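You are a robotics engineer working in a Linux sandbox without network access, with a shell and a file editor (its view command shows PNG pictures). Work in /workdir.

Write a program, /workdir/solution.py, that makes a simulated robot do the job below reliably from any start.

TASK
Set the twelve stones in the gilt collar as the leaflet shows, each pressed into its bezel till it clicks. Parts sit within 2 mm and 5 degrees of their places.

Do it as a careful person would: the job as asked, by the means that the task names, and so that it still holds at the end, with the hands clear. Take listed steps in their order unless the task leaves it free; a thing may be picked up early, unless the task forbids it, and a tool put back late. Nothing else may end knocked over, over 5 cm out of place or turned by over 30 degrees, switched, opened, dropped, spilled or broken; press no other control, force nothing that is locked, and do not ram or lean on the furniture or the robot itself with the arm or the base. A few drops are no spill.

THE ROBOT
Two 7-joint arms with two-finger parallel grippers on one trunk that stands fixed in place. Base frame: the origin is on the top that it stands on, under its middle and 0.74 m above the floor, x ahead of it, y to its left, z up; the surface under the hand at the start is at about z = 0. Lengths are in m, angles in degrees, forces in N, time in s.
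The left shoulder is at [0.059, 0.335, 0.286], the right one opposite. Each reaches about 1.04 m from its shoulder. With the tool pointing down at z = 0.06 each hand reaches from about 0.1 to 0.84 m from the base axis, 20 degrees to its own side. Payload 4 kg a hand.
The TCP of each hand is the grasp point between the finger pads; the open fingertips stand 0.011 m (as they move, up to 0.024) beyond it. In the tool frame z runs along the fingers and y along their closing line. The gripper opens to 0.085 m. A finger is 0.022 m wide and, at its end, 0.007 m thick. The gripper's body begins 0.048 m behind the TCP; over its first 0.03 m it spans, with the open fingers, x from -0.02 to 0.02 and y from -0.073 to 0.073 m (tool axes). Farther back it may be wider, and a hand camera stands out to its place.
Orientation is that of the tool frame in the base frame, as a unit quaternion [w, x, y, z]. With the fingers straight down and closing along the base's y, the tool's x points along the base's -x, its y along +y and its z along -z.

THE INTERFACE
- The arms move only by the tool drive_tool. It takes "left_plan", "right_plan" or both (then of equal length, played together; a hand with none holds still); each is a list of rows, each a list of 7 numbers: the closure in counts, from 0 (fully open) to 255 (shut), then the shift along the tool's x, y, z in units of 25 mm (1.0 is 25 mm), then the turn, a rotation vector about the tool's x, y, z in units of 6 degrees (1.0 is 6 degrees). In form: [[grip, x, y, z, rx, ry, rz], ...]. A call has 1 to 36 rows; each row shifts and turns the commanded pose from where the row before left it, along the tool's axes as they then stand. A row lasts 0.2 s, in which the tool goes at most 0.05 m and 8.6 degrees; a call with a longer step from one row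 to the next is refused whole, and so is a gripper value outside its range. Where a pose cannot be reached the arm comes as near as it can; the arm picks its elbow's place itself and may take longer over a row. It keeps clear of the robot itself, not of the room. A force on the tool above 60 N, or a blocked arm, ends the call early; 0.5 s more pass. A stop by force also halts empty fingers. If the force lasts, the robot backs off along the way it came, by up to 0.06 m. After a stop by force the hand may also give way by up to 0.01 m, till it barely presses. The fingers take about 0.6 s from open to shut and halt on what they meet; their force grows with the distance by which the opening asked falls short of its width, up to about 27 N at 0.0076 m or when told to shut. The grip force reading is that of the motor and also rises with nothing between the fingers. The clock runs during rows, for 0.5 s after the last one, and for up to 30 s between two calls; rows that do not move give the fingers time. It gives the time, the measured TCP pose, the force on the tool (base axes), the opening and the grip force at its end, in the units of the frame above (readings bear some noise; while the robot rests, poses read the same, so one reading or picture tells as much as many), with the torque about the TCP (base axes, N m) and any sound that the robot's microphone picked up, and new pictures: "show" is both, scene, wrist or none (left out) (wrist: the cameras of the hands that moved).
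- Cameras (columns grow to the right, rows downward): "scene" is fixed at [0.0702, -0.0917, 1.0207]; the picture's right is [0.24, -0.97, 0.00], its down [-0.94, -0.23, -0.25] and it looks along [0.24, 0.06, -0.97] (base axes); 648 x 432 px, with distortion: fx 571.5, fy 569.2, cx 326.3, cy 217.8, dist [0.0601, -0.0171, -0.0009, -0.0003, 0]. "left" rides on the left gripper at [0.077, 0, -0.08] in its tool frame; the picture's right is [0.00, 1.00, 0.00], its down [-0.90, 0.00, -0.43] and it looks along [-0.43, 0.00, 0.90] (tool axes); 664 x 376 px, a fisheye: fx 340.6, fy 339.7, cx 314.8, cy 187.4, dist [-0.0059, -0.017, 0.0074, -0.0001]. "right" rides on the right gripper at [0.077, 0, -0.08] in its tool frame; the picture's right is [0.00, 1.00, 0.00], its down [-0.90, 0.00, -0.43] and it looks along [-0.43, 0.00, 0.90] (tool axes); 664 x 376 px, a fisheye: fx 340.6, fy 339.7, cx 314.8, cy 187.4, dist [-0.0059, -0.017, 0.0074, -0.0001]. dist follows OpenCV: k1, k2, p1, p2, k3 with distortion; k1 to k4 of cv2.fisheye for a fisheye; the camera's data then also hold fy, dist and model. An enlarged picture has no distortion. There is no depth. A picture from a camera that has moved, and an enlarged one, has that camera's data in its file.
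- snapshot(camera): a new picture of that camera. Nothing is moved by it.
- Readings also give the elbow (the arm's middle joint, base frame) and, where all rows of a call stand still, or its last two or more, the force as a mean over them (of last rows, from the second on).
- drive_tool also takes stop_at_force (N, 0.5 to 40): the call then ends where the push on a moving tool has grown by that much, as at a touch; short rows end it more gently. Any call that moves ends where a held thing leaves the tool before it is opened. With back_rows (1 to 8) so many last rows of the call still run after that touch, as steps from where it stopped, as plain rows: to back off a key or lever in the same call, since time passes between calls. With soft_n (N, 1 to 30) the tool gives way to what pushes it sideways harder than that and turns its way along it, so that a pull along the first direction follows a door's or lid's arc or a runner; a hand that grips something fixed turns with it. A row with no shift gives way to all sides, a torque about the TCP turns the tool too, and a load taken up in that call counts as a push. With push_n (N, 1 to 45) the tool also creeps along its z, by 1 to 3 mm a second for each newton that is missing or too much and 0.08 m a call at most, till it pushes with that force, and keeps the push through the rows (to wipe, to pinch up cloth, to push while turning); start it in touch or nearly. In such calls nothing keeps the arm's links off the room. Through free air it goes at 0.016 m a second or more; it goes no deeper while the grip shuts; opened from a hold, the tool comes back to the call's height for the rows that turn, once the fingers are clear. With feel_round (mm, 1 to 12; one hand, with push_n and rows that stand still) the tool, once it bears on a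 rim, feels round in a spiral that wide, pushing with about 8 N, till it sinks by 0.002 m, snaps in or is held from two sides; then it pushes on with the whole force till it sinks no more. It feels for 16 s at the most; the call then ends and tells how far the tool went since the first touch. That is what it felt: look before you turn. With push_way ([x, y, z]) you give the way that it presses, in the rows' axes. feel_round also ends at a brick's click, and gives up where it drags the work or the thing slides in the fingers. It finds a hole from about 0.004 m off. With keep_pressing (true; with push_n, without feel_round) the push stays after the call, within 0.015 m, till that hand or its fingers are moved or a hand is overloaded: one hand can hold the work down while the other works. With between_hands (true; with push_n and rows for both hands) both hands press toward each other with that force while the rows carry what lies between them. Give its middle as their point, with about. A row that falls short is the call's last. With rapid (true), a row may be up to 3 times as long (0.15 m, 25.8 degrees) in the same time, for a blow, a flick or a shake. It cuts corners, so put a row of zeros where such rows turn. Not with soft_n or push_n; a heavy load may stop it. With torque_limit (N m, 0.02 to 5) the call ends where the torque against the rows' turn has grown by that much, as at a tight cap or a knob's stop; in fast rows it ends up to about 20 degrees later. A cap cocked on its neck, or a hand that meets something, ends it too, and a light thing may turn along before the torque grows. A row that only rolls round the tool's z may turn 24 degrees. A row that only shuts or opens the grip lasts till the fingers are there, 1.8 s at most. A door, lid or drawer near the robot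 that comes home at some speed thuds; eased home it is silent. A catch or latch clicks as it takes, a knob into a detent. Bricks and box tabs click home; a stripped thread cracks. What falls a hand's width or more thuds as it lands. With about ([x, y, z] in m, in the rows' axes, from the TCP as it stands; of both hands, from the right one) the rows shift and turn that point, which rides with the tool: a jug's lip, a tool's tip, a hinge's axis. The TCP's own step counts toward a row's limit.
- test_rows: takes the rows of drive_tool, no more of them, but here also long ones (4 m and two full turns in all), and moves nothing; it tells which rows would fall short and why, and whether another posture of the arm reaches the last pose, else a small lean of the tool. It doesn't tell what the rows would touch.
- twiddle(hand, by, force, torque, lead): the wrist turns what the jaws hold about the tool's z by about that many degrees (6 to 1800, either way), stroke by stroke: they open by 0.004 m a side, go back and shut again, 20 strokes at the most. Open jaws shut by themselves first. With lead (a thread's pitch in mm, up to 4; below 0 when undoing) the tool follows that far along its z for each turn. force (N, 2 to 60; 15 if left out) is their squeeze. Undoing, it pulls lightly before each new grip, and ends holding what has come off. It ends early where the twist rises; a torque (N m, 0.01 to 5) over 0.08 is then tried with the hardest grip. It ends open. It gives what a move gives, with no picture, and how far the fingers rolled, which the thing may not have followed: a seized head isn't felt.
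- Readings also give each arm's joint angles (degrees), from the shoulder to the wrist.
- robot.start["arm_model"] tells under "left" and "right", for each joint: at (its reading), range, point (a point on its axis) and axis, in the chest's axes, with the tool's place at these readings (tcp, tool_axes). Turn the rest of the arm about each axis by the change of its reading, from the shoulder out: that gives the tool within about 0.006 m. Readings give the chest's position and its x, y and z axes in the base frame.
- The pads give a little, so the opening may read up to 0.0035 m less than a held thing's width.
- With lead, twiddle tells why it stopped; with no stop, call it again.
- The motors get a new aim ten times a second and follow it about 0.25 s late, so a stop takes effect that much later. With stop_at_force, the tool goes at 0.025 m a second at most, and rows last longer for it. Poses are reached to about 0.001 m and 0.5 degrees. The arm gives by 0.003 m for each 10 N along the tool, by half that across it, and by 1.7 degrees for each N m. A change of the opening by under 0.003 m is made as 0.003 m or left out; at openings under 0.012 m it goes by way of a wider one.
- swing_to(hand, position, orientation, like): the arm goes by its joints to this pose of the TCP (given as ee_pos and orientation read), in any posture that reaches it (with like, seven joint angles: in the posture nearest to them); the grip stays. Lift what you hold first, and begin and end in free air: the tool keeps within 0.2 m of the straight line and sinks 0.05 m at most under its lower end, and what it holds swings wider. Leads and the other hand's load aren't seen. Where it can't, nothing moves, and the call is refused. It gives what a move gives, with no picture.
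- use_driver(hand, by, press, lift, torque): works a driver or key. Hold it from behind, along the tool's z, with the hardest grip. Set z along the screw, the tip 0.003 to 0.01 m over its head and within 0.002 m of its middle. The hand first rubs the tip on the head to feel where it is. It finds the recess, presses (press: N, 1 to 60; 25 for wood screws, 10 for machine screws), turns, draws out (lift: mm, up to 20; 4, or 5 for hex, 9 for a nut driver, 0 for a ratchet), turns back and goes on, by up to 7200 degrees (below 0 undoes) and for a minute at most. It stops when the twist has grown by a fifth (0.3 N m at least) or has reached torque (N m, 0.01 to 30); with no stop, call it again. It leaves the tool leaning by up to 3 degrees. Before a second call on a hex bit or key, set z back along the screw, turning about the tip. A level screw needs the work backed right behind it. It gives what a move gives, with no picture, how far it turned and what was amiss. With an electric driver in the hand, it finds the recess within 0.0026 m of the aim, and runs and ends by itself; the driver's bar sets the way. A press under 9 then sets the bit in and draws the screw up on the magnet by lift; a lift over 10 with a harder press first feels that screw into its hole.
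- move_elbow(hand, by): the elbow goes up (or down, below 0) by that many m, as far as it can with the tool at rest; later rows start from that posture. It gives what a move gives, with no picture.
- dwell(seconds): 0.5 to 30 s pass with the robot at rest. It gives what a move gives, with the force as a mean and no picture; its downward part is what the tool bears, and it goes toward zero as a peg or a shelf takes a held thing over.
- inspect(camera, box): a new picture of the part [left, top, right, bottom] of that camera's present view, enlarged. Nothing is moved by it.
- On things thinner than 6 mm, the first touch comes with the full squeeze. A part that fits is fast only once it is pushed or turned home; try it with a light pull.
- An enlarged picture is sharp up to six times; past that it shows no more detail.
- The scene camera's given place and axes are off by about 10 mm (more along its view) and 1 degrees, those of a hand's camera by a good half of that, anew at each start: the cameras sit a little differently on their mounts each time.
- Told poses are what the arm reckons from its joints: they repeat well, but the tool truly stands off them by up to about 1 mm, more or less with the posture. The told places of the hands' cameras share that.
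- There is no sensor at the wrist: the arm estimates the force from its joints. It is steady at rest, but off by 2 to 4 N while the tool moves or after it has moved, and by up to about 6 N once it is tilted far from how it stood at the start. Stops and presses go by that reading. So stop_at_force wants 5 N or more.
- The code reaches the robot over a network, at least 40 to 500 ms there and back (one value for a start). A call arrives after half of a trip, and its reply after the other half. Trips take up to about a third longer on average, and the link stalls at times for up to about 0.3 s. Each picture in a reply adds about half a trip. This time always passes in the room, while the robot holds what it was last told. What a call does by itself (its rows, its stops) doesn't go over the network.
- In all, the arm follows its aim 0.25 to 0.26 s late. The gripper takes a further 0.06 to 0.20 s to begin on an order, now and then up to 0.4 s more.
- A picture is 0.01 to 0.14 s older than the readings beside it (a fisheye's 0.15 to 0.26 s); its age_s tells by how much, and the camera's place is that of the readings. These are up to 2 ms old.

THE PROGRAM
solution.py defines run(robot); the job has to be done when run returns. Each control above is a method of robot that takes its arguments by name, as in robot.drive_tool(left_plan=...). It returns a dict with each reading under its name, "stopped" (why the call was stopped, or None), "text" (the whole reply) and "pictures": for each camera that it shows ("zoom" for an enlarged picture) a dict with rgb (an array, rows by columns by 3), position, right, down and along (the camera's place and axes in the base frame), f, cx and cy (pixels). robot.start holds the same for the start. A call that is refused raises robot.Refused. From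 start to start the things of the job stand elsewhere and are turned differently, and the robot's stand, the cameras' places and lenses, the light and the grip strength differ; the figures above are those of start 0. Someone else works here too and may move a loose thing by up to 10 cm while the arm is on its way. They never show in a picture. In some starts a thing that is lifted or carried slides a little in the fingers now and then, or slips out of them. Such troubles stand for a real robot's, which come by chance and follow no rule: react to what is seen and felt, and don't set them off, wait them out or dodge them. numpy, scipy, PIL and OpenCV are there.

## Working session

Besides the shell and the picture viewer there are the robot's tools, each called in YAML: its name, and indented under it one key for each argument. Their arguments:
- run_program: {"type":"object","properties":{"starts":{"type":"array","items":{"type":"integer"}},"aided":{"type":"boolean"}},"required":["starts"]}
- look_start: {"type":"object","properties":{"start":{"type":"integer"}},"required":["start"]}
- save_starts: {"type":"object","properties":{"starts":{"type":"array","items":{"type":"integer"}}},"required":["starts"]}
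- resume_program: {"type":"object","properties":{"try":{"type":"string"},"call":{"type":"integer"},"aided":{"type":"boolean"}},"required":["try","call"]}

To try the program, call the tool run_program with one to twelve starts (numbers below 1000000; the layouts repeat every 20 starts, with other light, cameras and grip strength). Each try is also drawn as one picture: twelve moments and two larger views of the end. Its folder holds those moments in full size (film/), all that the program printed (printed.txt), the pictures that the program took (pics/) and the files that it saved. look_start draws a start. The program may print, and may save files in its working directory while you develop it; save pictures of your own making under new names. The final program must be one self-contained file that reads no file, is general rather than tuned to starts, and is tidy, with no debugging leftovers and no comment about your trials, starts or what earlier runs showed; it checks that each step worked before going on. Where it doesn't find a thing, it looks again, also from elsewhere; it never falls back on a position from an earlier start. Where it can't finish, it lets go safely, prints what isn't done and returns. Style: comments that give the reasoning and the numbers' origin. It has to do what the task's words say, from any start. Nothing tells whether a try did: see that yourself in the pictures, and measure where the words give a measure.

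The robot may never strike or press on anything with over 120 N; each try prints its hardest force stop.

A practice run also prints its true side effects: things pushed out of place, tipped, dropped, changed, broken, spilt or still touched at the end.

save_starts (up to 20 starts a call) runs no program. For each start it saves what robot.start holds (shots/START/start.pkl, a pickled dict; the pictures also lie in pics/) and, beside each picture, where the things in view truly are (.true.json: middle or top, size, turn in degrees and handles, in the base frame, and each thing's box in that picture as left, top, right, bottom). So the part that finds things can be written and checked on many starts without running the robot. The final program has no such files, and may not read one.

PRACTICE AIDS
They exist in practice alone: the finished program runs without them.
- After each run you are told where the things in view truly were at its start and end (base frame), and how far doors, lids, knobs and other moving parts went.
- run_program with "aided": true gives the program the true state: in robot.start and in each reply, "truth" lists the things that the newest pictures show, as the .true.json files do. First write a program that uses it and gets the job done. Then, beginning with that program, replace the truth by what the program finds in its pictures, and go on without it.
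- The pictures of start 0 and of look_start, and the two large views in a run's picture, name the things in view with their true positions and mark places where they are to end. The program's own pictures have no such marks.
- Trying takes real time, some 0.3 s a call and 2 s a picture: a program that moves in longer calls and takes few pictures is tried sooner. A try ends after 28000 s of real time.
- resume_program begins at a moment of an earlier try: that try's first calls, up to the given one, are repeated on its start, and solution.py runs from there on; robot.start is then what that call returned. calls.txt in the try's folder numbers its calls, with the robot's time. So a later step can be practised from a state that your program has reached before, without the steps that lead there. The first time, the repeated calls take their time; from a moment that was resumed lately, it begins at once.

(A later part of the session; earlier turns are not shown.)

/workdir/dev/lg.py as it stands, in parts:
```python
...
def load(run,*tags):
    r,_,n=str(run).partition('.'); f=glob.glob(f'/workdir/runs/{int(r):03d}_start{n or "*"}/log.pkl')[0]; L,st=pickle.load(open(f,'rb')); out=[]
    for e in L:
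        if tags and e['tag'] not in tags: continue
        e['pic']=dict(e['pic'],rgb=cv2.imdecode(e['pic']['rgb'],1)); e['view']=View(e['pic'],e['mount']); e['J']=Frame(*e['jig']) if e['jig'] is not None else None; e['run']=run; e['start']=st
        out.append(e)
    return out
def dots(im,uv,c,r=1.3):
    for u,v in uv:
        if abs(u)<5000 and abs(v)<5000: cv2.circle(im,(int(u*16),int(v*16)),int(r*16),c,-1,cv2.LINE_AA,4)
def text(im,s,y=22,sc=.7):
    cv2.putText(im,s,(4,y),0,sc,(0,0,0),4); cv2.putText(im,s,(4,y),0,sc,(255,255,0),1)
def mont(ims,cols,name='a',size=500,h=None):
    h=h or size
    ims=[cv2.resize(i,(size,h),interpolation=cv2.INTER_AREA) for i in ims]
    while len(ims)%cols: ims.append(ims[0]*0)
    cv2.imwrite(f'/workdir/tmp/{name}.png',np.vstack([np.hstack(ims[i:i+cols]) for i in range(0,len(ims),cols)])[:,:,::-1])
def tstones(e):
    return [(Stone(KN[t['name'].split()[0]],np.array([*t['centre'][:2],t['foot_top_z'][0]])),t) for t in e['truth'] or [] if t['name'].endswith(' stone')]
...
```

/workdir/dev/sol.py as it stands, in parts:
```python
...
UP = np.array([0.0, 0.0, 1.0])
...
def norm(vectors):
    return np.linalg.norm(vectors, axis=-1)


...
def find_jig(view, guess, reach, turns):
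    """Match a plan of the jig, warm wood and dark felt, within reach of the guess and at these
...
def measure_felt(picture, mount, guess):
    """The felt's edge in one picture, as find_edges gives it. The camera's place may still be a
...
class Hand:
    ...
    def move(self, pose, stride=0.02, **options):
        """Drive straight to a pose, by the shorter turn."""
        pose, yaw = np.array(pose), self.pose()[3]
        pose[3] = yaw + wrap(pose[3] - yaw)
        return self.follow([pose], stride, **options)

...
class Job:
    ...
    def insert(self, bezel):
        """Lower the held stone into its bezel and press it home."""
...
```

```bash
cd /workdir; cat > dev/sum.sh <<'E'
#!/bin/bash
for d in /workdir/runs/$1_start*; do f=$d/printed.txt; echo "== $(basename $d) $(tail -1 $f)"; grep -nE "Trying|TILTED|REFUSED|TEST|Stopped|feel_round|press_on_dome/move|Traceback|Error" $f | cut -c1-${2:-200}; grep -A1 "insert/move.*stop_at" $f | grep height_of | awk '{printf "%s ",$3}'; echo; grep "fit_bezel" $f | sed -E "s/.*\]\), ([0-9.]+), 'held.*/\1/" | tr '\n' ' '; echo;  grep "HEARD" $f | grep -o "push_n': [0-9]*\|HEARD.*" | sed "s/push_n': //; s/HEARD snap/s/" | tr '\n' ' '; echo; done
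E
chmod +x dev/sum.sh; dev/sum.sh 010
```

```text
== 010_start10 All twelve stones clicked home.
1.51 1.3 1.8 1.6 1.6 1.8 1.6 1.9 1.8 2.0 1.4 1.8 
0.74 0.64 0.59 0.59 0.7 0.66 0.72 0.56 0.61 0.69 0.65 0.71 
25 s 15 s 25 s 25 s 15 s 15 s 25 s 15 s 15 s 15 s 25 s 25 s 
== 010_start11 All twelve stones clicked home.
48:Trying again: the left camera does not get enough clear views of the jig.
66:Trying again: the left camera does not get enough clear views of the jig.
189:Trying again: the left camera does not get enough clear views of the jig.
206:Trying again: the left camera does not get enough clear views of the jig.
279:Trying again: the white stone is no longer where it was.
338:Trying again: the left camera does not get enough clear views of the jig.
356:Trying again: the left camera does not get enough clear views of the jig.
374:Trying again: the left camera does not get enough clear views of the jig.
393:Trying again: the left camera does not get enough clear views of the jig.
411:Trying again: the left camera does not get enough clear views of the jig.
430:Trying again: the left camera does not get enough clear views of the jig.
1.3 2.1 1.8 1.9 1.81 2.0 1.8 0.79 2.0 1.8 1.5 0.8 
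0.75 0.53 0.66 0.58 0.61 0.69 0.71 0.5 0.7 0.74 0.65 0.74 
25 s 25 s 25 s 15 s 25 s 15 s 15 s 15 s 25 s 15 s 15 s 25 s 
== 010_start12 All twelve stones clicked home.
32:Trying again: the teal stone is no longer where it was.
1.6 1.9 1.8 1.7 1.6 1.6 1.5 1.2 1.7 1.91 1.49 1.7 
0.73 0.58 0.6 0.6 0.69 0.67 0.68 0.7 0.66 0.69 0.71 0.58 
25 s 15 s 25 s 25 s 25 s 15 s 15 s 15 s 15 s 15 s 25 s 25 s 
== 010_start5 All twelve stones clicked home.
1.5 1.7 1.8 1.5 1.7 1.9 1.7 0.6 1.5 1.71 1.7 2.0 
0.72 0.58 0.57 0.58 0.71 0.71 0.69 0.63 0.74 0.73 0.72 0.71 
25 s 25 s 25 s 15 s 15 s 15 s 25 s 15 s 15 s 25 s 15 s 15 s 
== 010_start6 All twelve stones clicked home.
1.9 1.7 1.9 1.6 1.9 1.8 1.8 1.7 1.6 1.5 1.8 2.2 
0.74 0.54 0.7 0.64 0.71 0.71 0.73 0.71 0.68 0.71 0.73 0.66 
25 s 25 s 25 s 25 s 25 s 25 s 25 s 25 s 25 s 25 s 25 s 25 s 
== 010_start7 All twelve stones clicked home.
166:Trying again: the white stone does not sit straight in the fingers.
182:Trying again: the white bezel is not clearly seen.
226:Trying again: the white stone is no longer where it was.
249:Trying again: the white stone is no longer where it was.
1.59 1.71 1.9 1.71 1.9 2.1 1.7 2.03 1.8 1.47 1.4 1.6 
0.74 0.61 0.67 0.71 0.7 0.67 0.69 0.06 0.58 0.65 0.72 0.69 0.69 
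25 s 25 s 25 s 25 s 15 s 15 s 25 s 15 s 15 s 15 s 25 s 25 s 
== 010_start8 All twelve stones clicked home.
162:171 282 fill/insert/rest l 8 {'push_n': 10, 'feel_round': 3} [ 0.3747 -0.0841  0.0494] F [0.1, -1.1, -0.5] w 0.018 26.3 q [31, 51, -37, 91, 38, 50, 128] STOP stopped in row 8 (left hand): it sank 
1.7 1.7 1.4 1.6 1.5 3.4 1.7 1.9 1.7 1.8 1.8 1.91 
0.72 0.58 0.69 0.6 0.73 0.69 0.72 0.55 0.7 0.72 0.69 0.69 
25 s 15 s 25 s 25 s 15 s 15 s 15 s 15 s 15 s 25 s 25 s 15 s 
== 010_start9 All twelve stones clicked home.
89:Trying again: the red stone is no longer where it was.
101:108 REFUSED swing_to ['reach', 'go', 'swing'] it found no way there; nothing moved
102:109 REFUSED swing_to ['reach', 'go', 'swing'] it found no way there; nothing moved
103:110 REFUSED swing_to ['reach', 'go', 'swing'] it found no way there; nothing moved
104:111 REFUSED swing_to ['reach', 'go', 'swing'] it found no way there; nothing moved
105:112 REFUSED swing_to ['reach', 'go', 'swing'] it found no way there; nothing moved
106:113 REFUSED swing_to ['reach', 'go', 'swing'] it found no way there; nothing moved
107:114 REFUSED swing_to ['reach', 'go', 'swing'] it found no way there; nothing moved
108:115 REFUSED swing_to ['reach', 'go', 'swing'] it found no way there; nothing moved
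109:116 REFUSED swing_to ['reach', 'go', 'swing'] it found no way there; nothing moved
110:117 REFUSED swing_to ['reach', 'go', 'swing'] it found no way there; nothing moved
111:118 REFUSED swing_to ['reach', 'go', 'swing'] it found no way there; nothing moved
112:119 REFUSED swing_to ['reach', 'go', 'swing'] it found no way there; nothing moved
113:120 REFUSED swing_to ['reach', 'go', 'swing'] it found no way there; nothing moved
114:121 REFUSED swing_to ['reach', 'go', 'swing'] it found no way there; nothing moved
115:122 REFUSED swing_to ['reach', 'go', 'swing'] it found no way there; nothing moved
116:123 REFUSED swing_to ['reach', 'go', 'swing'] it found no way there; nothing moved
117:124 REFUSED swing_to ['reach', 'go', 'swing'] it found no way there; nothing moved
118:125 REFUSED swing_to ['reach', 'go', 'swing'] it found no way there; nothing moved
1.4 1.4 1.8 1.61 1.61 1.5 1.5 1.6 1.9 1.91 1.5 1.6 
0.71 0.52 0.67 0.6 0.71 0.71 0.71 0.71 0.73 0.71 0.72 0.6 
25 s 25 s 15 s 25 s 25 s 15 s 15 s 15 s 15 s 15 s 15 s 25 s 
```

```bash
cd /workdir && sed -n 28,66p runs/010_start11/printed.txt | cut -c1-200; echo; sed -n 155,255p runs/010_start7/printed.txt | cut -c1-190; echo; sed -n 86,102p runs/010_start9/printed.txt | cut -c1-200;  sed -n 118,126p runs/010_start9/printed.txt | cut -c1-200
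```

```text
   > choose ('teal', array([ 0.2986, -0.2426,  0.    ]), 'left')
34 75 reach/go/swing r swing  [ 0.06   -0.7107  0.4207] F [-0.2, 0.5, -1.3] w 0.0852 0.0 q [35, -18, 105, 77, 18, 98, -47]  
35 76 reach/go/move r 1  [ 0.0601 -0.7106  0.4207] F [-0.3, 0.6, -1.3] w 0.0852 0.0 q [35, -18, 105, 77, 18, 98, -47]  
36 77 calibrate/open_to/rest l 1  [0.1901 0.6871 0.4201] F [0.8, -1.5, -0.9] w 0.0852 0.1 q [-105, 14, -48, 74, 10, 96, 60]  
37 83 reach/go/swing l swing  [ 0.298  -0.0109  0.2127] F [-0.3, 2.2, 1.1] w 0.0852 0.1 q [7, 52, -76, 87, 31, 83, 98]  
38 84 reach/go/move l 1  [ 0.2984 -0.0105  0.2129] F [-0.3, 2.2, 1.2] w 0.0852 0.0 q [7, 52, -76, 87, 31, 83, 98]  
   > measure_felt None
41 88 reach/reach/go l 11  [0.2624 0.0234 0.1791] F [-0.2, -0.8, 0.9] w 0.0852 0.1 q [6, 51, -90, 110, 53, 77, 128]  
   > measure_felt None
44 95 reach/reach/go l 27  [0.2666 0.0193 0.2106] F [1.3, 1.9, -1.5] w 0.0852 0.0 q [0, 6, -56, 130, 5, 22, 1]  
   > measure_felt 1.0
   > fit_mount (array([-0.0021, -0.0026,  0.6135, 16.1977,  3.5733,  0.0141]), array([ 0.2864, -0.0103, -0.2966]), 0.13053987726324565)
47 98 reach/reach/go l 9  [ 0.3137 -0.0159  0.191 ] F [0.1, -0.6, 0.4] w 0.0852 0.0 q [36, 24, -27, 103, 18, 54, -61]  
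   > measure_felt None
50 103 reach/reach/go l 14  [ 0.2863 -0.0329  0.232 ] F [-0.9, 0.0, 0.6] w 0.0852 0.2 q [15, 23, -53, 103, 17, 54, 17]  
   > measure_felt None
53 106 reach/reach/go l 9  [ 0.2635 -0.0226  0.2417] F [-0.7, 1.1, 0.2] w 0.0852 0.0 q [8, 35, -71, 97, 25, 69, 67]  
   > measure_felt None
56 109 reach/reach/go l 7  [ 0.2337 -0.0098  0.2066] F [-0.8, 0.2, -0.8] w 0.0852 0.1 q [15, 36, -73, 105, 37, 68, 80]  
   > measure_felt None
Trying again: the left camera does not get enough clear views of the jig.
   > choose ('teal', array([ 0.2986, -0.2426,  0.    ]), 'left')
58 111 calibrate/open_to/rest l 1  [ 0.2338 -0.0098  0.2069] F [-0.4, -0.4, -0.5] w 0.0852 0.0 q [15, 36, -73, 105, 37, 68, 80]  
60 113 reach/reach/go l 5  [ 0.3034 -0.0099  0.2123] F [0.8, 0.0, 0.6] w 0.0852 0.0 q [7, 52, -75, 86, 30, 83, 99]  
   > measure_felt None
63 117 reach/reach/go l 11  [0.2668 0.0237 0.179 ] F [-1.8, 0.6, 0.6] w 0.0852 0.0 q [6, 50, -88, 110, 53, 76, 129]  
   > measure_felt None
66 124 reach/reach/go l 27  [0.2697 0.0183 0.2101] F [-0.4, 0.5, 0.5] w 0.0852 0.0 q [4, 6, -53, 130, 8, 22, -2]  
   > measure_felt None
69 127 reach/reach/go l 9  [ 0.3144 -0.0156  0.1915] F [-0.2, -0.3, -0.1] w 0.0852 0.1 q [38, 23, -25, 103, 17, 54, -60]  
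   > measure_felt None
72 132 reach/reach/go l 14  [ 0.2862 -0.0333  0.2319] F [-0.8, 1.1, 0.8] w 0.0852 0.2 q [17, 22, -50, 103, 16, 54, 19]  
   > measure_felt 1.0
   > fit_mount (array([-0.0004,  0.0507, -0.1838, 14.7309,  1.1739,  0.3001]), array([ 0.2863, -0.0119, -0.2654]), 0.18109595767368408)
75 135 reach/reach/go l 9  [ 0.2643 -0.025   0.2411] F [-0.6, 0.2, 0.6] w 0.0852 0.0 q [10, 33, -67, 97, 22, 68, 70]  
   > measure_felt None
78 138 reach/reach/go l 7  [ 0.2346 -0.0113  0.2068] F [-0.3, 0.6, 0.8] w 0.0852 0.1 q [16, 34, -70, 105, 35, 67, 82]  
   > measure_felt None
Trying again: the left camera does not get enough clear views of the jig.

163 256 insert/open_to/rest r 1  [0.3783 0.0641 0.0484] F [0.2, 1.0, 0.8] w 0.0236 0.1 q [55, 44, 6, 93, -6, 43, -16]  
164 256 insert/rise/move r 2  [0.3778 0.0634 0.083 ] F [-0.1, 1.2, -1.7] w 0.0236 0.0 q [54, 41, 6, 92, -5, 48, -16]  
   > choose ('white', array([ 0.19  , -0.0803,  0.    ]), 'right')
165 259 pick/open_to/rest r 1  [0.3778 0.0634 0.0829] F [-0.3, 1.5, -1.4] w 0.0276 0.0 q [54, 41, 6, 92, -5, 48, -16]  
167 262 reach/reach/go r 11  [ 0.1891 -0.0795  0.0749] F [0.8, 1.7, -0.6] w 0.0276 0.1 q [79, 23, 21, 136, -20, 24, -71]  
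   > stones_in [('white', [186, -84, 0])]
170 265 reach/reach/go r 3  [ 0.1777 -0.0739  0.0749] F [2.9, 1.7, -0.3] w 0.0276 0.0 q [85, 23, 26, 136, -24, 24, -84]  
171 268 fill/pick/move r 10 {'stop_at_force': 8} [ 0.1776 -0.0742  0.0292] F [0.4, 0.8, 0.2] w 0.0276 0.1 q [76, 31, 14, 138, -33, 14, -77]  
172 269 pick/shut/rest r 1  [ 0.1776 -0.0742  0.0293] F [0.3, 0.9, 1.0] w 0.0143 37.2 q [76, 31, 14, 138, -33, 14, -77]  
173 270 fill/pick/move r 3  [ 0.1785 -0.0742  0.0765] F [-0.5, 0.3, -0.2] w 0.0143 36.4 q [85, 23, 26, 136, -24, 25, -84]  
175 273 reach/reach/go r 9  [ 0.3178 -0.0703  0.0756] F [-2.0, 1.2, -0.8] w 0.0143 36.9 q [70, 32, 35, 121, -31, 36, -89]  
Trying again: the white stone does not sit straight in the fingers.
178 276 reach/reach/go r 6  [ 0.2137 -0.0326  0.075 ] F [0.4, 0.9, -1.1] w 0.0143 36.4 q [89, 30, 36, 126, -32, 33, -105]  
179 277 empty_hand/put_down/move r 2  [ 0.2141 -0.0328  0.037 ] F [0.3, 0.9, 0.5] w 0.0143 36.6 q [83, 34, 29, 128, -38, 26, -99]  
180 279 empty_hand/put_down/move r 8 {'stop_at_force': 5} [ 0.2142 -0.0329  0.0293] F [-0.1, 1.2, 1.4] w 0.0143 36.0 q [82, 36, 27, 128, -40, 25, -98] STOP stopped in row 8 (right hand): the
181 280 put_down/open_to/rest r 1  [ 0.2142 -0.0328  0.0292] F [-0.1, 1.3, 1.0] w 0.0273 0.0 q [82, 36, 27, 128, -40, 25, -98]  
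182 281 empty_hand/put_down/move r 3  [ 0.2132 -0.0333  0.0752] F [0.6, 1.1, -0.7] w 0.0273 0.1 q [89, 29, 36, 127, -32, 32, -105]  
   > choose ('white', array([0.4207, 0.1747, 0.    ]), 'right')
183 283 pick/open_to/rest r 1  [ 0.2134 -0.0333  0.075 ] F [0.7, 1.1, -0.8] w 0.0273 0.2 q [89, 29, 36, 127, -32, 32, -105]  
185 287 reach/reach/go r 11  [0.42   0.1757 0.0745] F [-0.9, 0.8, -1.1] w 0.0273 0.1 q [63, 55, 19, 64, -17, 64, -59]  
   > stones_in [('white', [421, 173, 0])]
188 290 reach/reach/go r 3  [0.4213 0.1727 0.0767] F [0.9, 2.8, -0.1] w 0.0273 0.1 q [63, 55, 19, 64, -17, 64, -59]  
189 292 fill/pick/move r 10 {'stop_at_force': 8} [0.4219 0.1728 0.0305] F [-0.4, 0.3, 0.5] w 0.0273 0.1 q [62, 58, 18, 66, -18, 59, -58]  
190 293 pick/shut/rest r 1  [0.422  0.1728 0.0303] F [-0.5, 0.3, 0.6] w 0.0149 36.4 q [62, 58, 18, 66, -18, 59, -58]  
191 294 fill/pick/move r 3  [0.4209 0.1722 0.0761] F [-0.6, 0.8, -1.2] w 0.0149 36.7 q [63, 55, 18, 64, -17, 63, -59]  
193 299 reach/reach/go r 15  [ 0.3099 -0.0789  0.0765] F [-0.3, 2.7, -1.8] w 0.0149 37.2 q [58, 28, 18, 123, -16, 31, -44]  
   > fit_bezel (array([ 2.5, -6. ]), 0.06, 'held', array([-0.6483,  2.6001, 30.291 ]))
Trying again: the white bezel is not clearly seen.
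196 302 reach/reach/go r 8  [ 0.3882 -0.1882  0.0762] F [-0.5, 2.4, 1.4] w 0.0149 36.7 q [35, 28, 16, 122, -15, 31, -23]  
197 303 empty_hand/put_down/move r 2  [ 0.3883 -0.1883  0.0372] F [1.3, 0.1, 0.1] w 0.0149 36.9 q [32, 34, 13, 123, -18, 24, -21]  
198 305 empty_hand/put_down/move r 8 {'stop_at_force': 5} [ 0.3891 -0.1885  0.0306] F [0.2, 0.9, 0.5] w 0.0149 37.1 q [32, 35, 12, 124, -18, 23, -20] STOP stopped in row 8 (right hand): the 
199 306 put_down/open_to/rest r 1  [ 0.3891 -0.1885  0.0305] F [0.2, 1.0, 0.3] w 0.0267 0.1 q [32, 35, 12, 124, -18, 23, -20]  
200 307 empty_hand/put_down/move r 3  [ 0.3885 -0.1882  0.0761] F [0.5, 2.0, -1.3] w 0.0267 0.1 q [35, 28, 16, 122, -15, 31, -23]  
   > choose ('white', array([0.1388, 0.1684, 0.    ]), 'right')
201 309 pick/open_to/rest r 1  [ 0.3883 -0.1883  0.0762] F [0.9, 1.5, -1.5] w 0.0267 0.1 q [35, 28, 16, 122, -15, 31, -23]  
203 313 reach/reach/go r 13  [0.1373 0.1678 0.0748] F [0.0, 0.3, -0.3] w 0.0267 0.0 q [93, 42, 18, 93, -16, 48, -82]  
   > stones_in [('white', [137, 154, 0])]
206 316 reach/reach/go r 3  [0.1369 0.1533 0.0752] F [-0.4, 1.5, -0.7] w 0.0267 0.1 q [92, 40, 18, 96, -16, 46, -82]  
207 319 fill/pick/move r 10 {'stop_at_force': 8} [0.1375 0.1541 0.0294] F [-1.3, 1.7, 0.2] w 0.0267 0.0 q [92, 45, 17, 98, -19, 40, -79]  
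208 320 pick/shut/rest r 1  [0.1375 0.154  0.0294] F [-1.4, 2.0, 0.5] w 0.0149 37.4 q [92, 45, 17, 98, -19, 40, -79]  
209 321 fill/pick/move r 3  [0.1379 0.1535 0.0764] F [1.1, -0.3, -1.0] w 0.0149 36.4 q [93, 40, 19, 96, -17, 46, -81]  
211 326 reach/reach/go r 17  [ 0.3195 -0.0724  0.0753] F [-1.3, 2.6, -0.1] w 0.0149 36.9 q [72, 32, 37, 121, -33, 36, -101]  
   > fit_bezel (array([ 0.05, -3.9 ]), 0.58, 'held', array([-0.354 ,  2.55  , 29.3899]))
213 327 _run_code/fill/insert r 4  [ 0.3227 -0.0853  0.0569] F [-0.4, 1.1, 1.1] w 0.0149 37.0 q [68, 34, 34, 123, -36, 33, -97]  
214 330 fill/insert/move r 10 {'stop_at_force': 6} [ 0.3229 -0.085   0.05  ] F [-0.4, 0.6, 1.3] w 0.0149 36.4 q [66, 35, 33, 123, -37, 32, -96] STOP stopped in row 8 (right hand): the force 
   > height_of 2.03
215 332 insert/press/rest r 8 {'push_n': 15} [ 0.3228 -0.0846  0.0487] F [-2.4, -1.6, 13.2] w 0.0149 36.7 q [66, 35, 33, 123, -37, 32, -96]  HEARD snap
216 333 fill/insert/press r 2  [ 0.3227 -0.0847  0.0487] F [-0.8, -0.3, 5.9] w 0.0149 36.6 q [66, 35, 33, 123, -37, 32, -96]  
217 334 insert/open_to/rest r 1  [ 0.3227 -0.0847  0.0487] F [0.1, 0.3, -0.1] w 0.0195 0.1 q [66, 35, 33, 123, -37, 32, -96]  
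218 335 insert/rise/move r 2  [ 0.3227 -0.0853  0.0872] F [0.3, 1.6, -1.8] w 0.0195 0.1 q [71, 30, 38, 122, -31, 37, -101]  
   > choose ('white', array([0.279 , 0.1414, 0.    ]), 'right')
219 337 pick/open_to/rest r 1  [ 0.3226 -0.0854  0.0874] F [0.5, 2.2, -1.1] w 0.0267 0.0 q [71, 30, 39, 122, -31, 38, -101]  
221 340 reach/reach/go r 7  [0.2792 0.1449 0.0752] F [-1.0, 2.3, 0.6] w 0.0267 0.0 q [86, 47, 37, 89, -33, 55, -129]  
   > stones_in [('white', [278, 144, 0])]
224 343 reach/reach/go r 3  [0.2777 0.1449 0.0751] F [0.7, 1.9, -0.1] w 0.0267 0.1 q [87, 47, 37, 89, -33, 55, -129]  
225 345 fill/pick/move r 10 {'stop_at_force': 8} [0.2778 0.1444 0.0293] F [0.9, 0.5, 1.5] w 0.0267 0.0 q [85, 51, 34, 91, -35, 50, -127]  
226 346 pick/shut/rest r 1  [0.2777 0.1443 0.0293] F [0.8, 0.7, 1.6] w 0.0149 37.0 q [85, 51, 34, 91, -35, 50, -127]  
227 348 fill/pick/move r 3  [0.2776 0.1441 0.0755] F [-1.6, 1.1, -1.7] w 0.0149 36.7 q [86, 47, 37, 89, -32, 55, -129]  
229 351 reach/reach/go r 11  [ 0.3013 -0.0364  0.0758] F [-0.2, 0.9, -0.9] w 0.0149 36.5 q [80, 35, 41, 118, -36, 40, -120]  
   > fit_bezel (array([-1.6 , -3.85]), 0.65, 'held', array([-0.1199,  2.3094, 29.2975]))
231 353 _run_code/fill/insert r 4  [ 0.2992 -0.0511  0.0566] F [-0.7, 1.5, 1.5] w 0.0149 36.8 q [77, 36, 38, 121, -38, 36, -116]  
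232 355 fill/insert/move r 10 {'stop_at_force': 6} [ 0.2995 -0.0504  0.0497] F [0.4, 1.7, 0.1] w 0.0149 37.1 q [76, 37, 37, 122, -40, 34, -115] STOP stopped in row 9 (right hand): the force 
   > height_of 1.8
233 357 insert/press/rest r 8 {'push_n': 15} [ 0.2991 -0.0505  0.0486] F [-2.7, -1.4, 15.2] w 0.0149 36.9 q [76, 37, 37, 122, -40, 34, -115]  HEARD snap
234 358 fill/insert/press r 2  [ 0.299  -0.0506  0.0486] F [-0.9, 0.8, 3.8] w 0.0149 36.7 q [76, 37, 37, 122, -40, 34, -115]  
235 359 insert/open_to/rest r 1  [ 0.2991 -0.0508  0.0473] F [-1.0, 1.8, 0.3] w 0.0195 0.2 q [76, 37, 37, 122, -40, 34, -115]  
236 360 insert/rise/move r 2  [ 0.2998 -0.0512  0.088 ] F [0.1, 1.0, -3.4] w 0.0195 0.0 q [80, 32, 42, 120, -34, 40, -120]  
   > choose ('white', array([ 0.1859, -0.0843,  0.    ]), 'right')
237 362 pick/open_to/rest r 1  [ 0.2995 -0.0515  0.0874] F [0.5, 0.8, -3.0] w 0.0267 0.0 q [80, 32, 42, 120, -34, 40, -120]  
239 365 reach/reach/go r 5  [ 0.1848 -0.084   0.0757] F [-0.4, 0.3, 0.9] w 0.0267 0.1 q [91, 24, 37, 137, -34, 27, -117]  
   > stones_in []
Trying again: the white stone is no longer where it was.
241 367 survey/open_to/rest r 1  [ 0.1853 -0.0838  0.0753] F [-1.3, 1.1, 1.1] w 0.0853 0.0 q [91, 25, 37, 137, -34, 27, -116]  
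   > choose ('white', array([ 0.2142, -0.0334,  0.    ]), 'right')
242 369 pick/open_to/rest r 1  [ 0.1853 -0.0838  0.0753] F [-1.3, 1.1, 1.1] w 0.0273 0.0 q [91, 25, 37, 137, -34, 27, -116]  
244 371 reach/reach/go r 2  [ 0.2144 -0.0331  0.0755] F [0.0, 0.2, 0.9] w 0.0273 0.0 q [90, 30, 37, 126, -33, 34, -118]  
   > stones_in [('white', [215, -44, 0])]
247 374 reach/reach/go r 2  [ 0.2152 -0.044   0.0754] F [-1.5, 2.2, -0.4] w 0.0273 0.0 q [89, 29, 37, 128, -33, 32, -117]  
248 376 fill/pick/move r 10 {'stop_at_force': 8} [ 0.2154 -0.0444  0.0292] F [-1.1, 1.2, 0.8] w 0.0273 0.1 q [82, 35, 28, 130, -42, 24, -109]  
249 377 pick/shut/rest r 1  [ 0.2155 -0.0444  0.0293] F [-1.1, 1.3, 0.9] w 0.0149 37.1 q [82, 35, 28, 130, -42, 24, -109]  
250 379 fill/pick/move r 3  [ 0.2152 -0.044   0.0757] F [1.3, 0.7, -1.0] w 0.0149 36.7 q [89, 29, 37, 128, -33, 32, -117]  
252 382 reach/reach/go r 13  [ 0.2818 -0.006   0.0751] F [-1.3, 0.0, -0.1] w 0.0149 36.2 q [63, 31, 11, 115, -10, 35, -46]  
   > fit_bezel (array([-1.  , -5.95]), 0.72, 'held', array([ 1.088 ,  2.9459, 29.3156]))
254 383 _run_code/fill/insert r 3  [ 0.2897 -0.0096  0.057 ] F [-1.5, 0.1, 1.3] w 0.0149 36.4 q [61, 34, 10, 116, -11, 31, -43]  
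255 386 fill/insert/move r 11 {'stop_at_force': 6} [ 0.2899 -0.0091  0.0494] F [0.0, 1.7, 1.3] w 0.0149 36.7 q [61, 35, 9, 116, -11, 30, -43] STOP stopped in row 11 (right hand): the force o
   > height_of 1.47
256 388 insert/press/rest r 8 {'push_n': 15} [ 0.2899 -0.0088  0.0481] F [-1.4, -1.8, 15.6] w 0.0149 36.7 q [61, 35, 9, 116, -11, 30, -43]  HEARD snap
257 389 fill/insert/press r 2  [ 0.2898 -0.009   0.0481] F [-0.2, -0.2, 4.6] w 0.0149 36.5 q [61, 35, 9, 116, -11, 30, -43]  
258 391 insert/open_to/rest r 1  [ 0.2897 -0.0088  0.0474] F [1.2, 1.5, 1.9] w 0.0195 0.1 q [61, 35, 9, 116, -11, 30, -44]  
259 392 insert/rise/move r 2  [ 0.2893 -0.0097  0.0876] F [0.1, 1.4, -0.2] w 0.0195 0.0 q [62, 30, 11, 114, -9, 37, -45]  
   > choose ('white', array([ 0.3878, -0.1908,  0.    ]), 'right')
260 394 pick/open_to/rest r 1  [ 0.2895 -0.0096  0.0871] F [-0.1, 1.5, -0.1] w 0.0276 0.1 q [62, 30, 11, 114, -9, 37, -45]  
262 396 reach/reach/go r 7  [ 0.3889 -0.1903  0.075 ] F [1.1, 1.4, 1.4] w 0.0276 0.0 q [30, 28, 9, 122, -8, 30, -14]  
   > stones_in [('white', [319, -179, 0])]
Trying again: the white stone is no longer where it was.
264 398 survey/open_to/rest r 1  [ 0.3888 -0.1899  0.0753] F [1.1, 1.4, 1.5] w 0.0853 0.0 q [30, 28, 9, 122, -8, 30, -14]  
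   > choose ('white', array([ 0.3186, -0.1794,  0.    ]), 'right')
265 400 pick/open_to/rest r 1  [ 0.3888 -0.19    0.0753] F [1.1, 1.4, 1.4] w 0.0273 0.0 q [30, 28, 9, 122, -8, 30, -14]  
267 403 reach/reach/go r 3  [ 0.3188 -0.1785  0.0755] F [-0.5, 1.0, -1.2] w 0.0273 0.0 q [38, 24, 9, 132, -9, 24, -21]  
   > stones_in [('white', [318, -181, 0])]
270 405 reach/reach/go r 2  [ 0.3182 -0.1813  0.0751] F [-0.6, 1.1, -0.4] w 0.0273 0.0 q [37, 24, 9, 132, -9, 24, -21]  

91 210 pick/open_to/rest r 1  [ 0.1899 -0.6869  0.4207] F [0.2, 0.6, -0.8] w 0.0367 0.2 q [54, -31, 84, 78, 32, 104, -143]  
93 217 reach/reach/go r 23  [ 0.3934 -0.4168  0.0747] F [-1.1, 0.0, 0.1] w 0.0367 0.1 q [117, -49, 110, 126, 62, 54, -136]  
   > stones_in []
Trying again: the red stone is no longer where it was.
95 220 survey/open_to/rest r 1  [ 0.3934 -0.4168  0.0748] F [-0.9, 0.0, 0.0] w 0.0847 0.0 q [117, -49, 110, 126, 62, 54, -136]  
97 225 reach/reach/go r 17  [ 0.3393 -0.4161  0.1623] F [-0.8, 0.7, 1.7] w 0.0847 0.1 q [95, -57, 66, 140, 65, 71, -61]  
   > stones_in [('red', [339, -426, 0]), ('blue', [353, -286, 0]), ('white', [438, -359, 0])]
   > choose ('red', array([ 0.3387, -0.4265,  0.    ]), 'right')
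99 230 pick/open_to/rest r 1  [ 0.3392 -0.416   0.1624] F [-0.9, 0.7, 1.6] w 0.0367 0.2 q [95, -57, 66, 140, 65, 71, -62]  
101 235 reach/reach/go r 15  [ 0.339  -0.4266  0.0752] F [1.3, 0.4, 0.5] w 0.0367 0.1 q [109, -49, 105, 134, 65, 54, -124]  
   > stones_in [('red', [338, -427, 0])]
104 239 reach/reach/go r 2  [ 0.3381 -0.4279  0.0752] F [1.1, 0.1, -0.1] w 0.0367 0.3 q [109, -49, 104, 134, 65, 54, -124]  
105 242 fill/pick/move r 10 {'stop_at_force': 8} [ 0.338  -0.4268  0.0291] F [-0.7, 0.7, 1.3] w 0.0367 0.0 q [114, -54, 113, 136, 77, 50, -133]  
106 244 pick/shut/rest r 1  [ 0.3381 -0.4271  0.0295] F [-0.8, 0.6, 1.2] w 0.0248 26.5 q [114, -54, 113, 136, 77, 50, -133]  
107 246 fill/pick/move r 3  [ 0.3382 -0.4276  0.0754] F [-0.6, -0.2, -0.1] w 0.0248 26.4 q [108, -49, 105, 134, 65, 53, -124]  
108 REFUSED swing_to ['reach', 'go', 'swing'] it found no way there; nothing moved
109 REFUSED swing_to ['reach', 'go', 'swing'] it found no way there; nothing moved
125 REFUSED swing_to ['reach', 'go', 'swing'] it found no way there; nothing moved
126 267 reach/go/swing r swing  [ 0.3268 -0.0419  0.0752] F [-1.4, -0.7, -1.0] w 0.0248 26.7 q [10, 47, -58, 114, 53, 51, -37]  
127 268 reach/go/move r 1  [ 0.3268 -0.0418  0.0751] F [-0.9, -0.2, -0.2] w 0.0248 26.9 q [10, 47, -58, 114, 53, 52, -37]  
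   > fit_bezel (array([-1.2,  0.6]), 0.67, 'held', array([-0.6093,  0.6519, 29.501 ]))
129 271 _run_code/fill/insert r 5  [ 0.3348 -0.0229  0.0564] F [-0.4, -0.2, -0.6] w 0.0248 27.1 q [13, 50, -56, 111, 55, 52, -38]  
130 274 fill/insert/move r 10 {'stop_at_force': 6} [ 0.335  -0.0227  0.0499] F [0.8, 0.3, 0.5] w 0.0248 26.5 q [13, 51, -56, 111, 56, 51, -39] STOP stopped in row 8 (right hand): the force on the tool
   > height_of 1.8
131 276 insert/press/rest r 8 {'push_n': 15} [ 0.3352 -0.0224  0.0484] F [-1.7, -3.8, 15.3] w 0.0248 26.5 q [13, 51, -55, 111, 56, 50, -39]  HEARD snap
132 278 fill/insert/press r 2  [ 0.3352 -0.0225  0.0484] F [0.2, -1.3, 4.1] w 0.0248 26.8 q [13, 51, -55, 111, 56, 50, -39]  
```

```bash
cd /workdir && cat > tmp/t8.py <<'E'
import sys; sys.path.insert(0,'/workdir/dev')
from lg import *
ims=[]
for e in [e for e in load('10.11','calibrate') if e['hand']=='left'][:7]:
    v=e['view']; im=v.rgb.copy(); r=measure_felt(e['pic'],e['mount'],e['J']); j,sc=find_jig(v,e['J'],.05,np.arange(-6,6.1,1.5))
    if r: dots(im,r[1],(255,0,255),2)
    text(im,'%d %.2f %s'%(e['n'],sc,r and round(r[0].mean(),2))); ims.append(im)
for e in load('10.7','see_bezel','look_again'):
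    if 165<e['n']<262:
        im=e['view'].rgb.copy(); text(im,'%d %s'%(e['n'],e['tag'])); ims.append(im)
        T=tstones(e); st,t=min(T,key=lambda x:norm(x[0].foot-e['p']+UP*.029)); print(e['n'],e['tag'],e['R'].T@(st.foot-e['p'])*1000,t)
mont(ims,5,'a',400)
E
python3 tmp/t8.py
```

```text
168 look_again [-1.469  4.056 74.882] {'name': 'white stone', 'centre': [0.186, -0.082, 0.007], 'size': [0.015, 0.015, 0.014], 'yaw': -96.0, 'tilt': 0, 'foot_top_z': [0.0, 0.014]}
176 see_bezel [12.187 -0.245 29.576] {'name': 'white stone', 'centre': [0.321, -0.082, 0.054], 'size': [0.015, 0.015, 0.014], 'yaw': -125.0, 'tilt': 0, 'foot_top_z': [0.046, 0.061]}
186 look_again [-0.199 -1.425 74.497] {'name': 'white stone', 'centre': [0.42, 0.177, 0.007], 'size': [0.015, 0.015, 0.014], 'yaw': -111.0, 'tilt': 0, 'foot_top_z': [0.0, 0.014]}
194 see_bezel [-2.053 -0.25  30.502] {'name': 'white stone', 'centre': [0.308, -0.078, 0.053], 'size': [0.015, 0.015, 0.014], 'yaw': -112.0, 'tilt': 0, 'foot_top_z': [0.046, 0.06]}
204 look_again [ 2.135 10.412 74.825] {'name': 'white stone', 'centre': [0.137, 0.157, 0.007], 'size': [0.015, 0.015, 0.014], 'yaw': 18.0, 'tilt': 0, 'foot_top_z': [0.0, 0.014]}
212 see_bezel [-1.359  0.624 29.3  ] {'name': 'white stone', 'centre': [0.319, -0.071, 0.053], 'size': [0.015, 0.015, 0.014], 'yaw': -58.0, 'tilt': 0, 'foot_top_z': [0.046, 0.06]}
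222 look_again [-1.312 -0.011 75.197] {'name': 'white stone', 'centre': [0.279, 0.146, 0.007], 'size': [0.015, 0.015, 0.014], 'yaw': -154.0, 'tilt': 0, 'foot_top_z': [0.0, 0.014]}
230 see_bezel [-1.359  0.662 29.796] {'name': 'white stone', 'centre': [0.301, -0.035, 0.053], 'size': [0.015, 0.015, 0.014], 'yaw': -169.0, 'tilt': 0, 'foot_top_z': [0.046, 0.061]}
240 look_again [-40.012 -31.917  75.813] {'name': 'white stone', 'centre': [0.217, -0.044, 0.007], 'size': [0.015, 0.015, 0.014], 'yaw': -126.0, 'tilt': 0, 'foot_top_z': [0.0, 0.014]}
245 look_again [10.9 -2.6 75.5] {'name': 'white stone', 'centre': [0.217, -0.044, 0.007], 'size': [0.015, 0.015, 0.014], 'yaw': -126.0, 'tilt': 0, 'foot_top_z': [0.0, 0.014]}
253 see_bezel [ 0.258 -0.176 29.099] {'name': 'white stone', 'centre': [0.282, -0.006, 0.053], 'size': [0.015, 0.015, 0.014], 'yaw': -36.0, 'tilt': 0, 'foot_top_z': [0.046, 0.061]}
```

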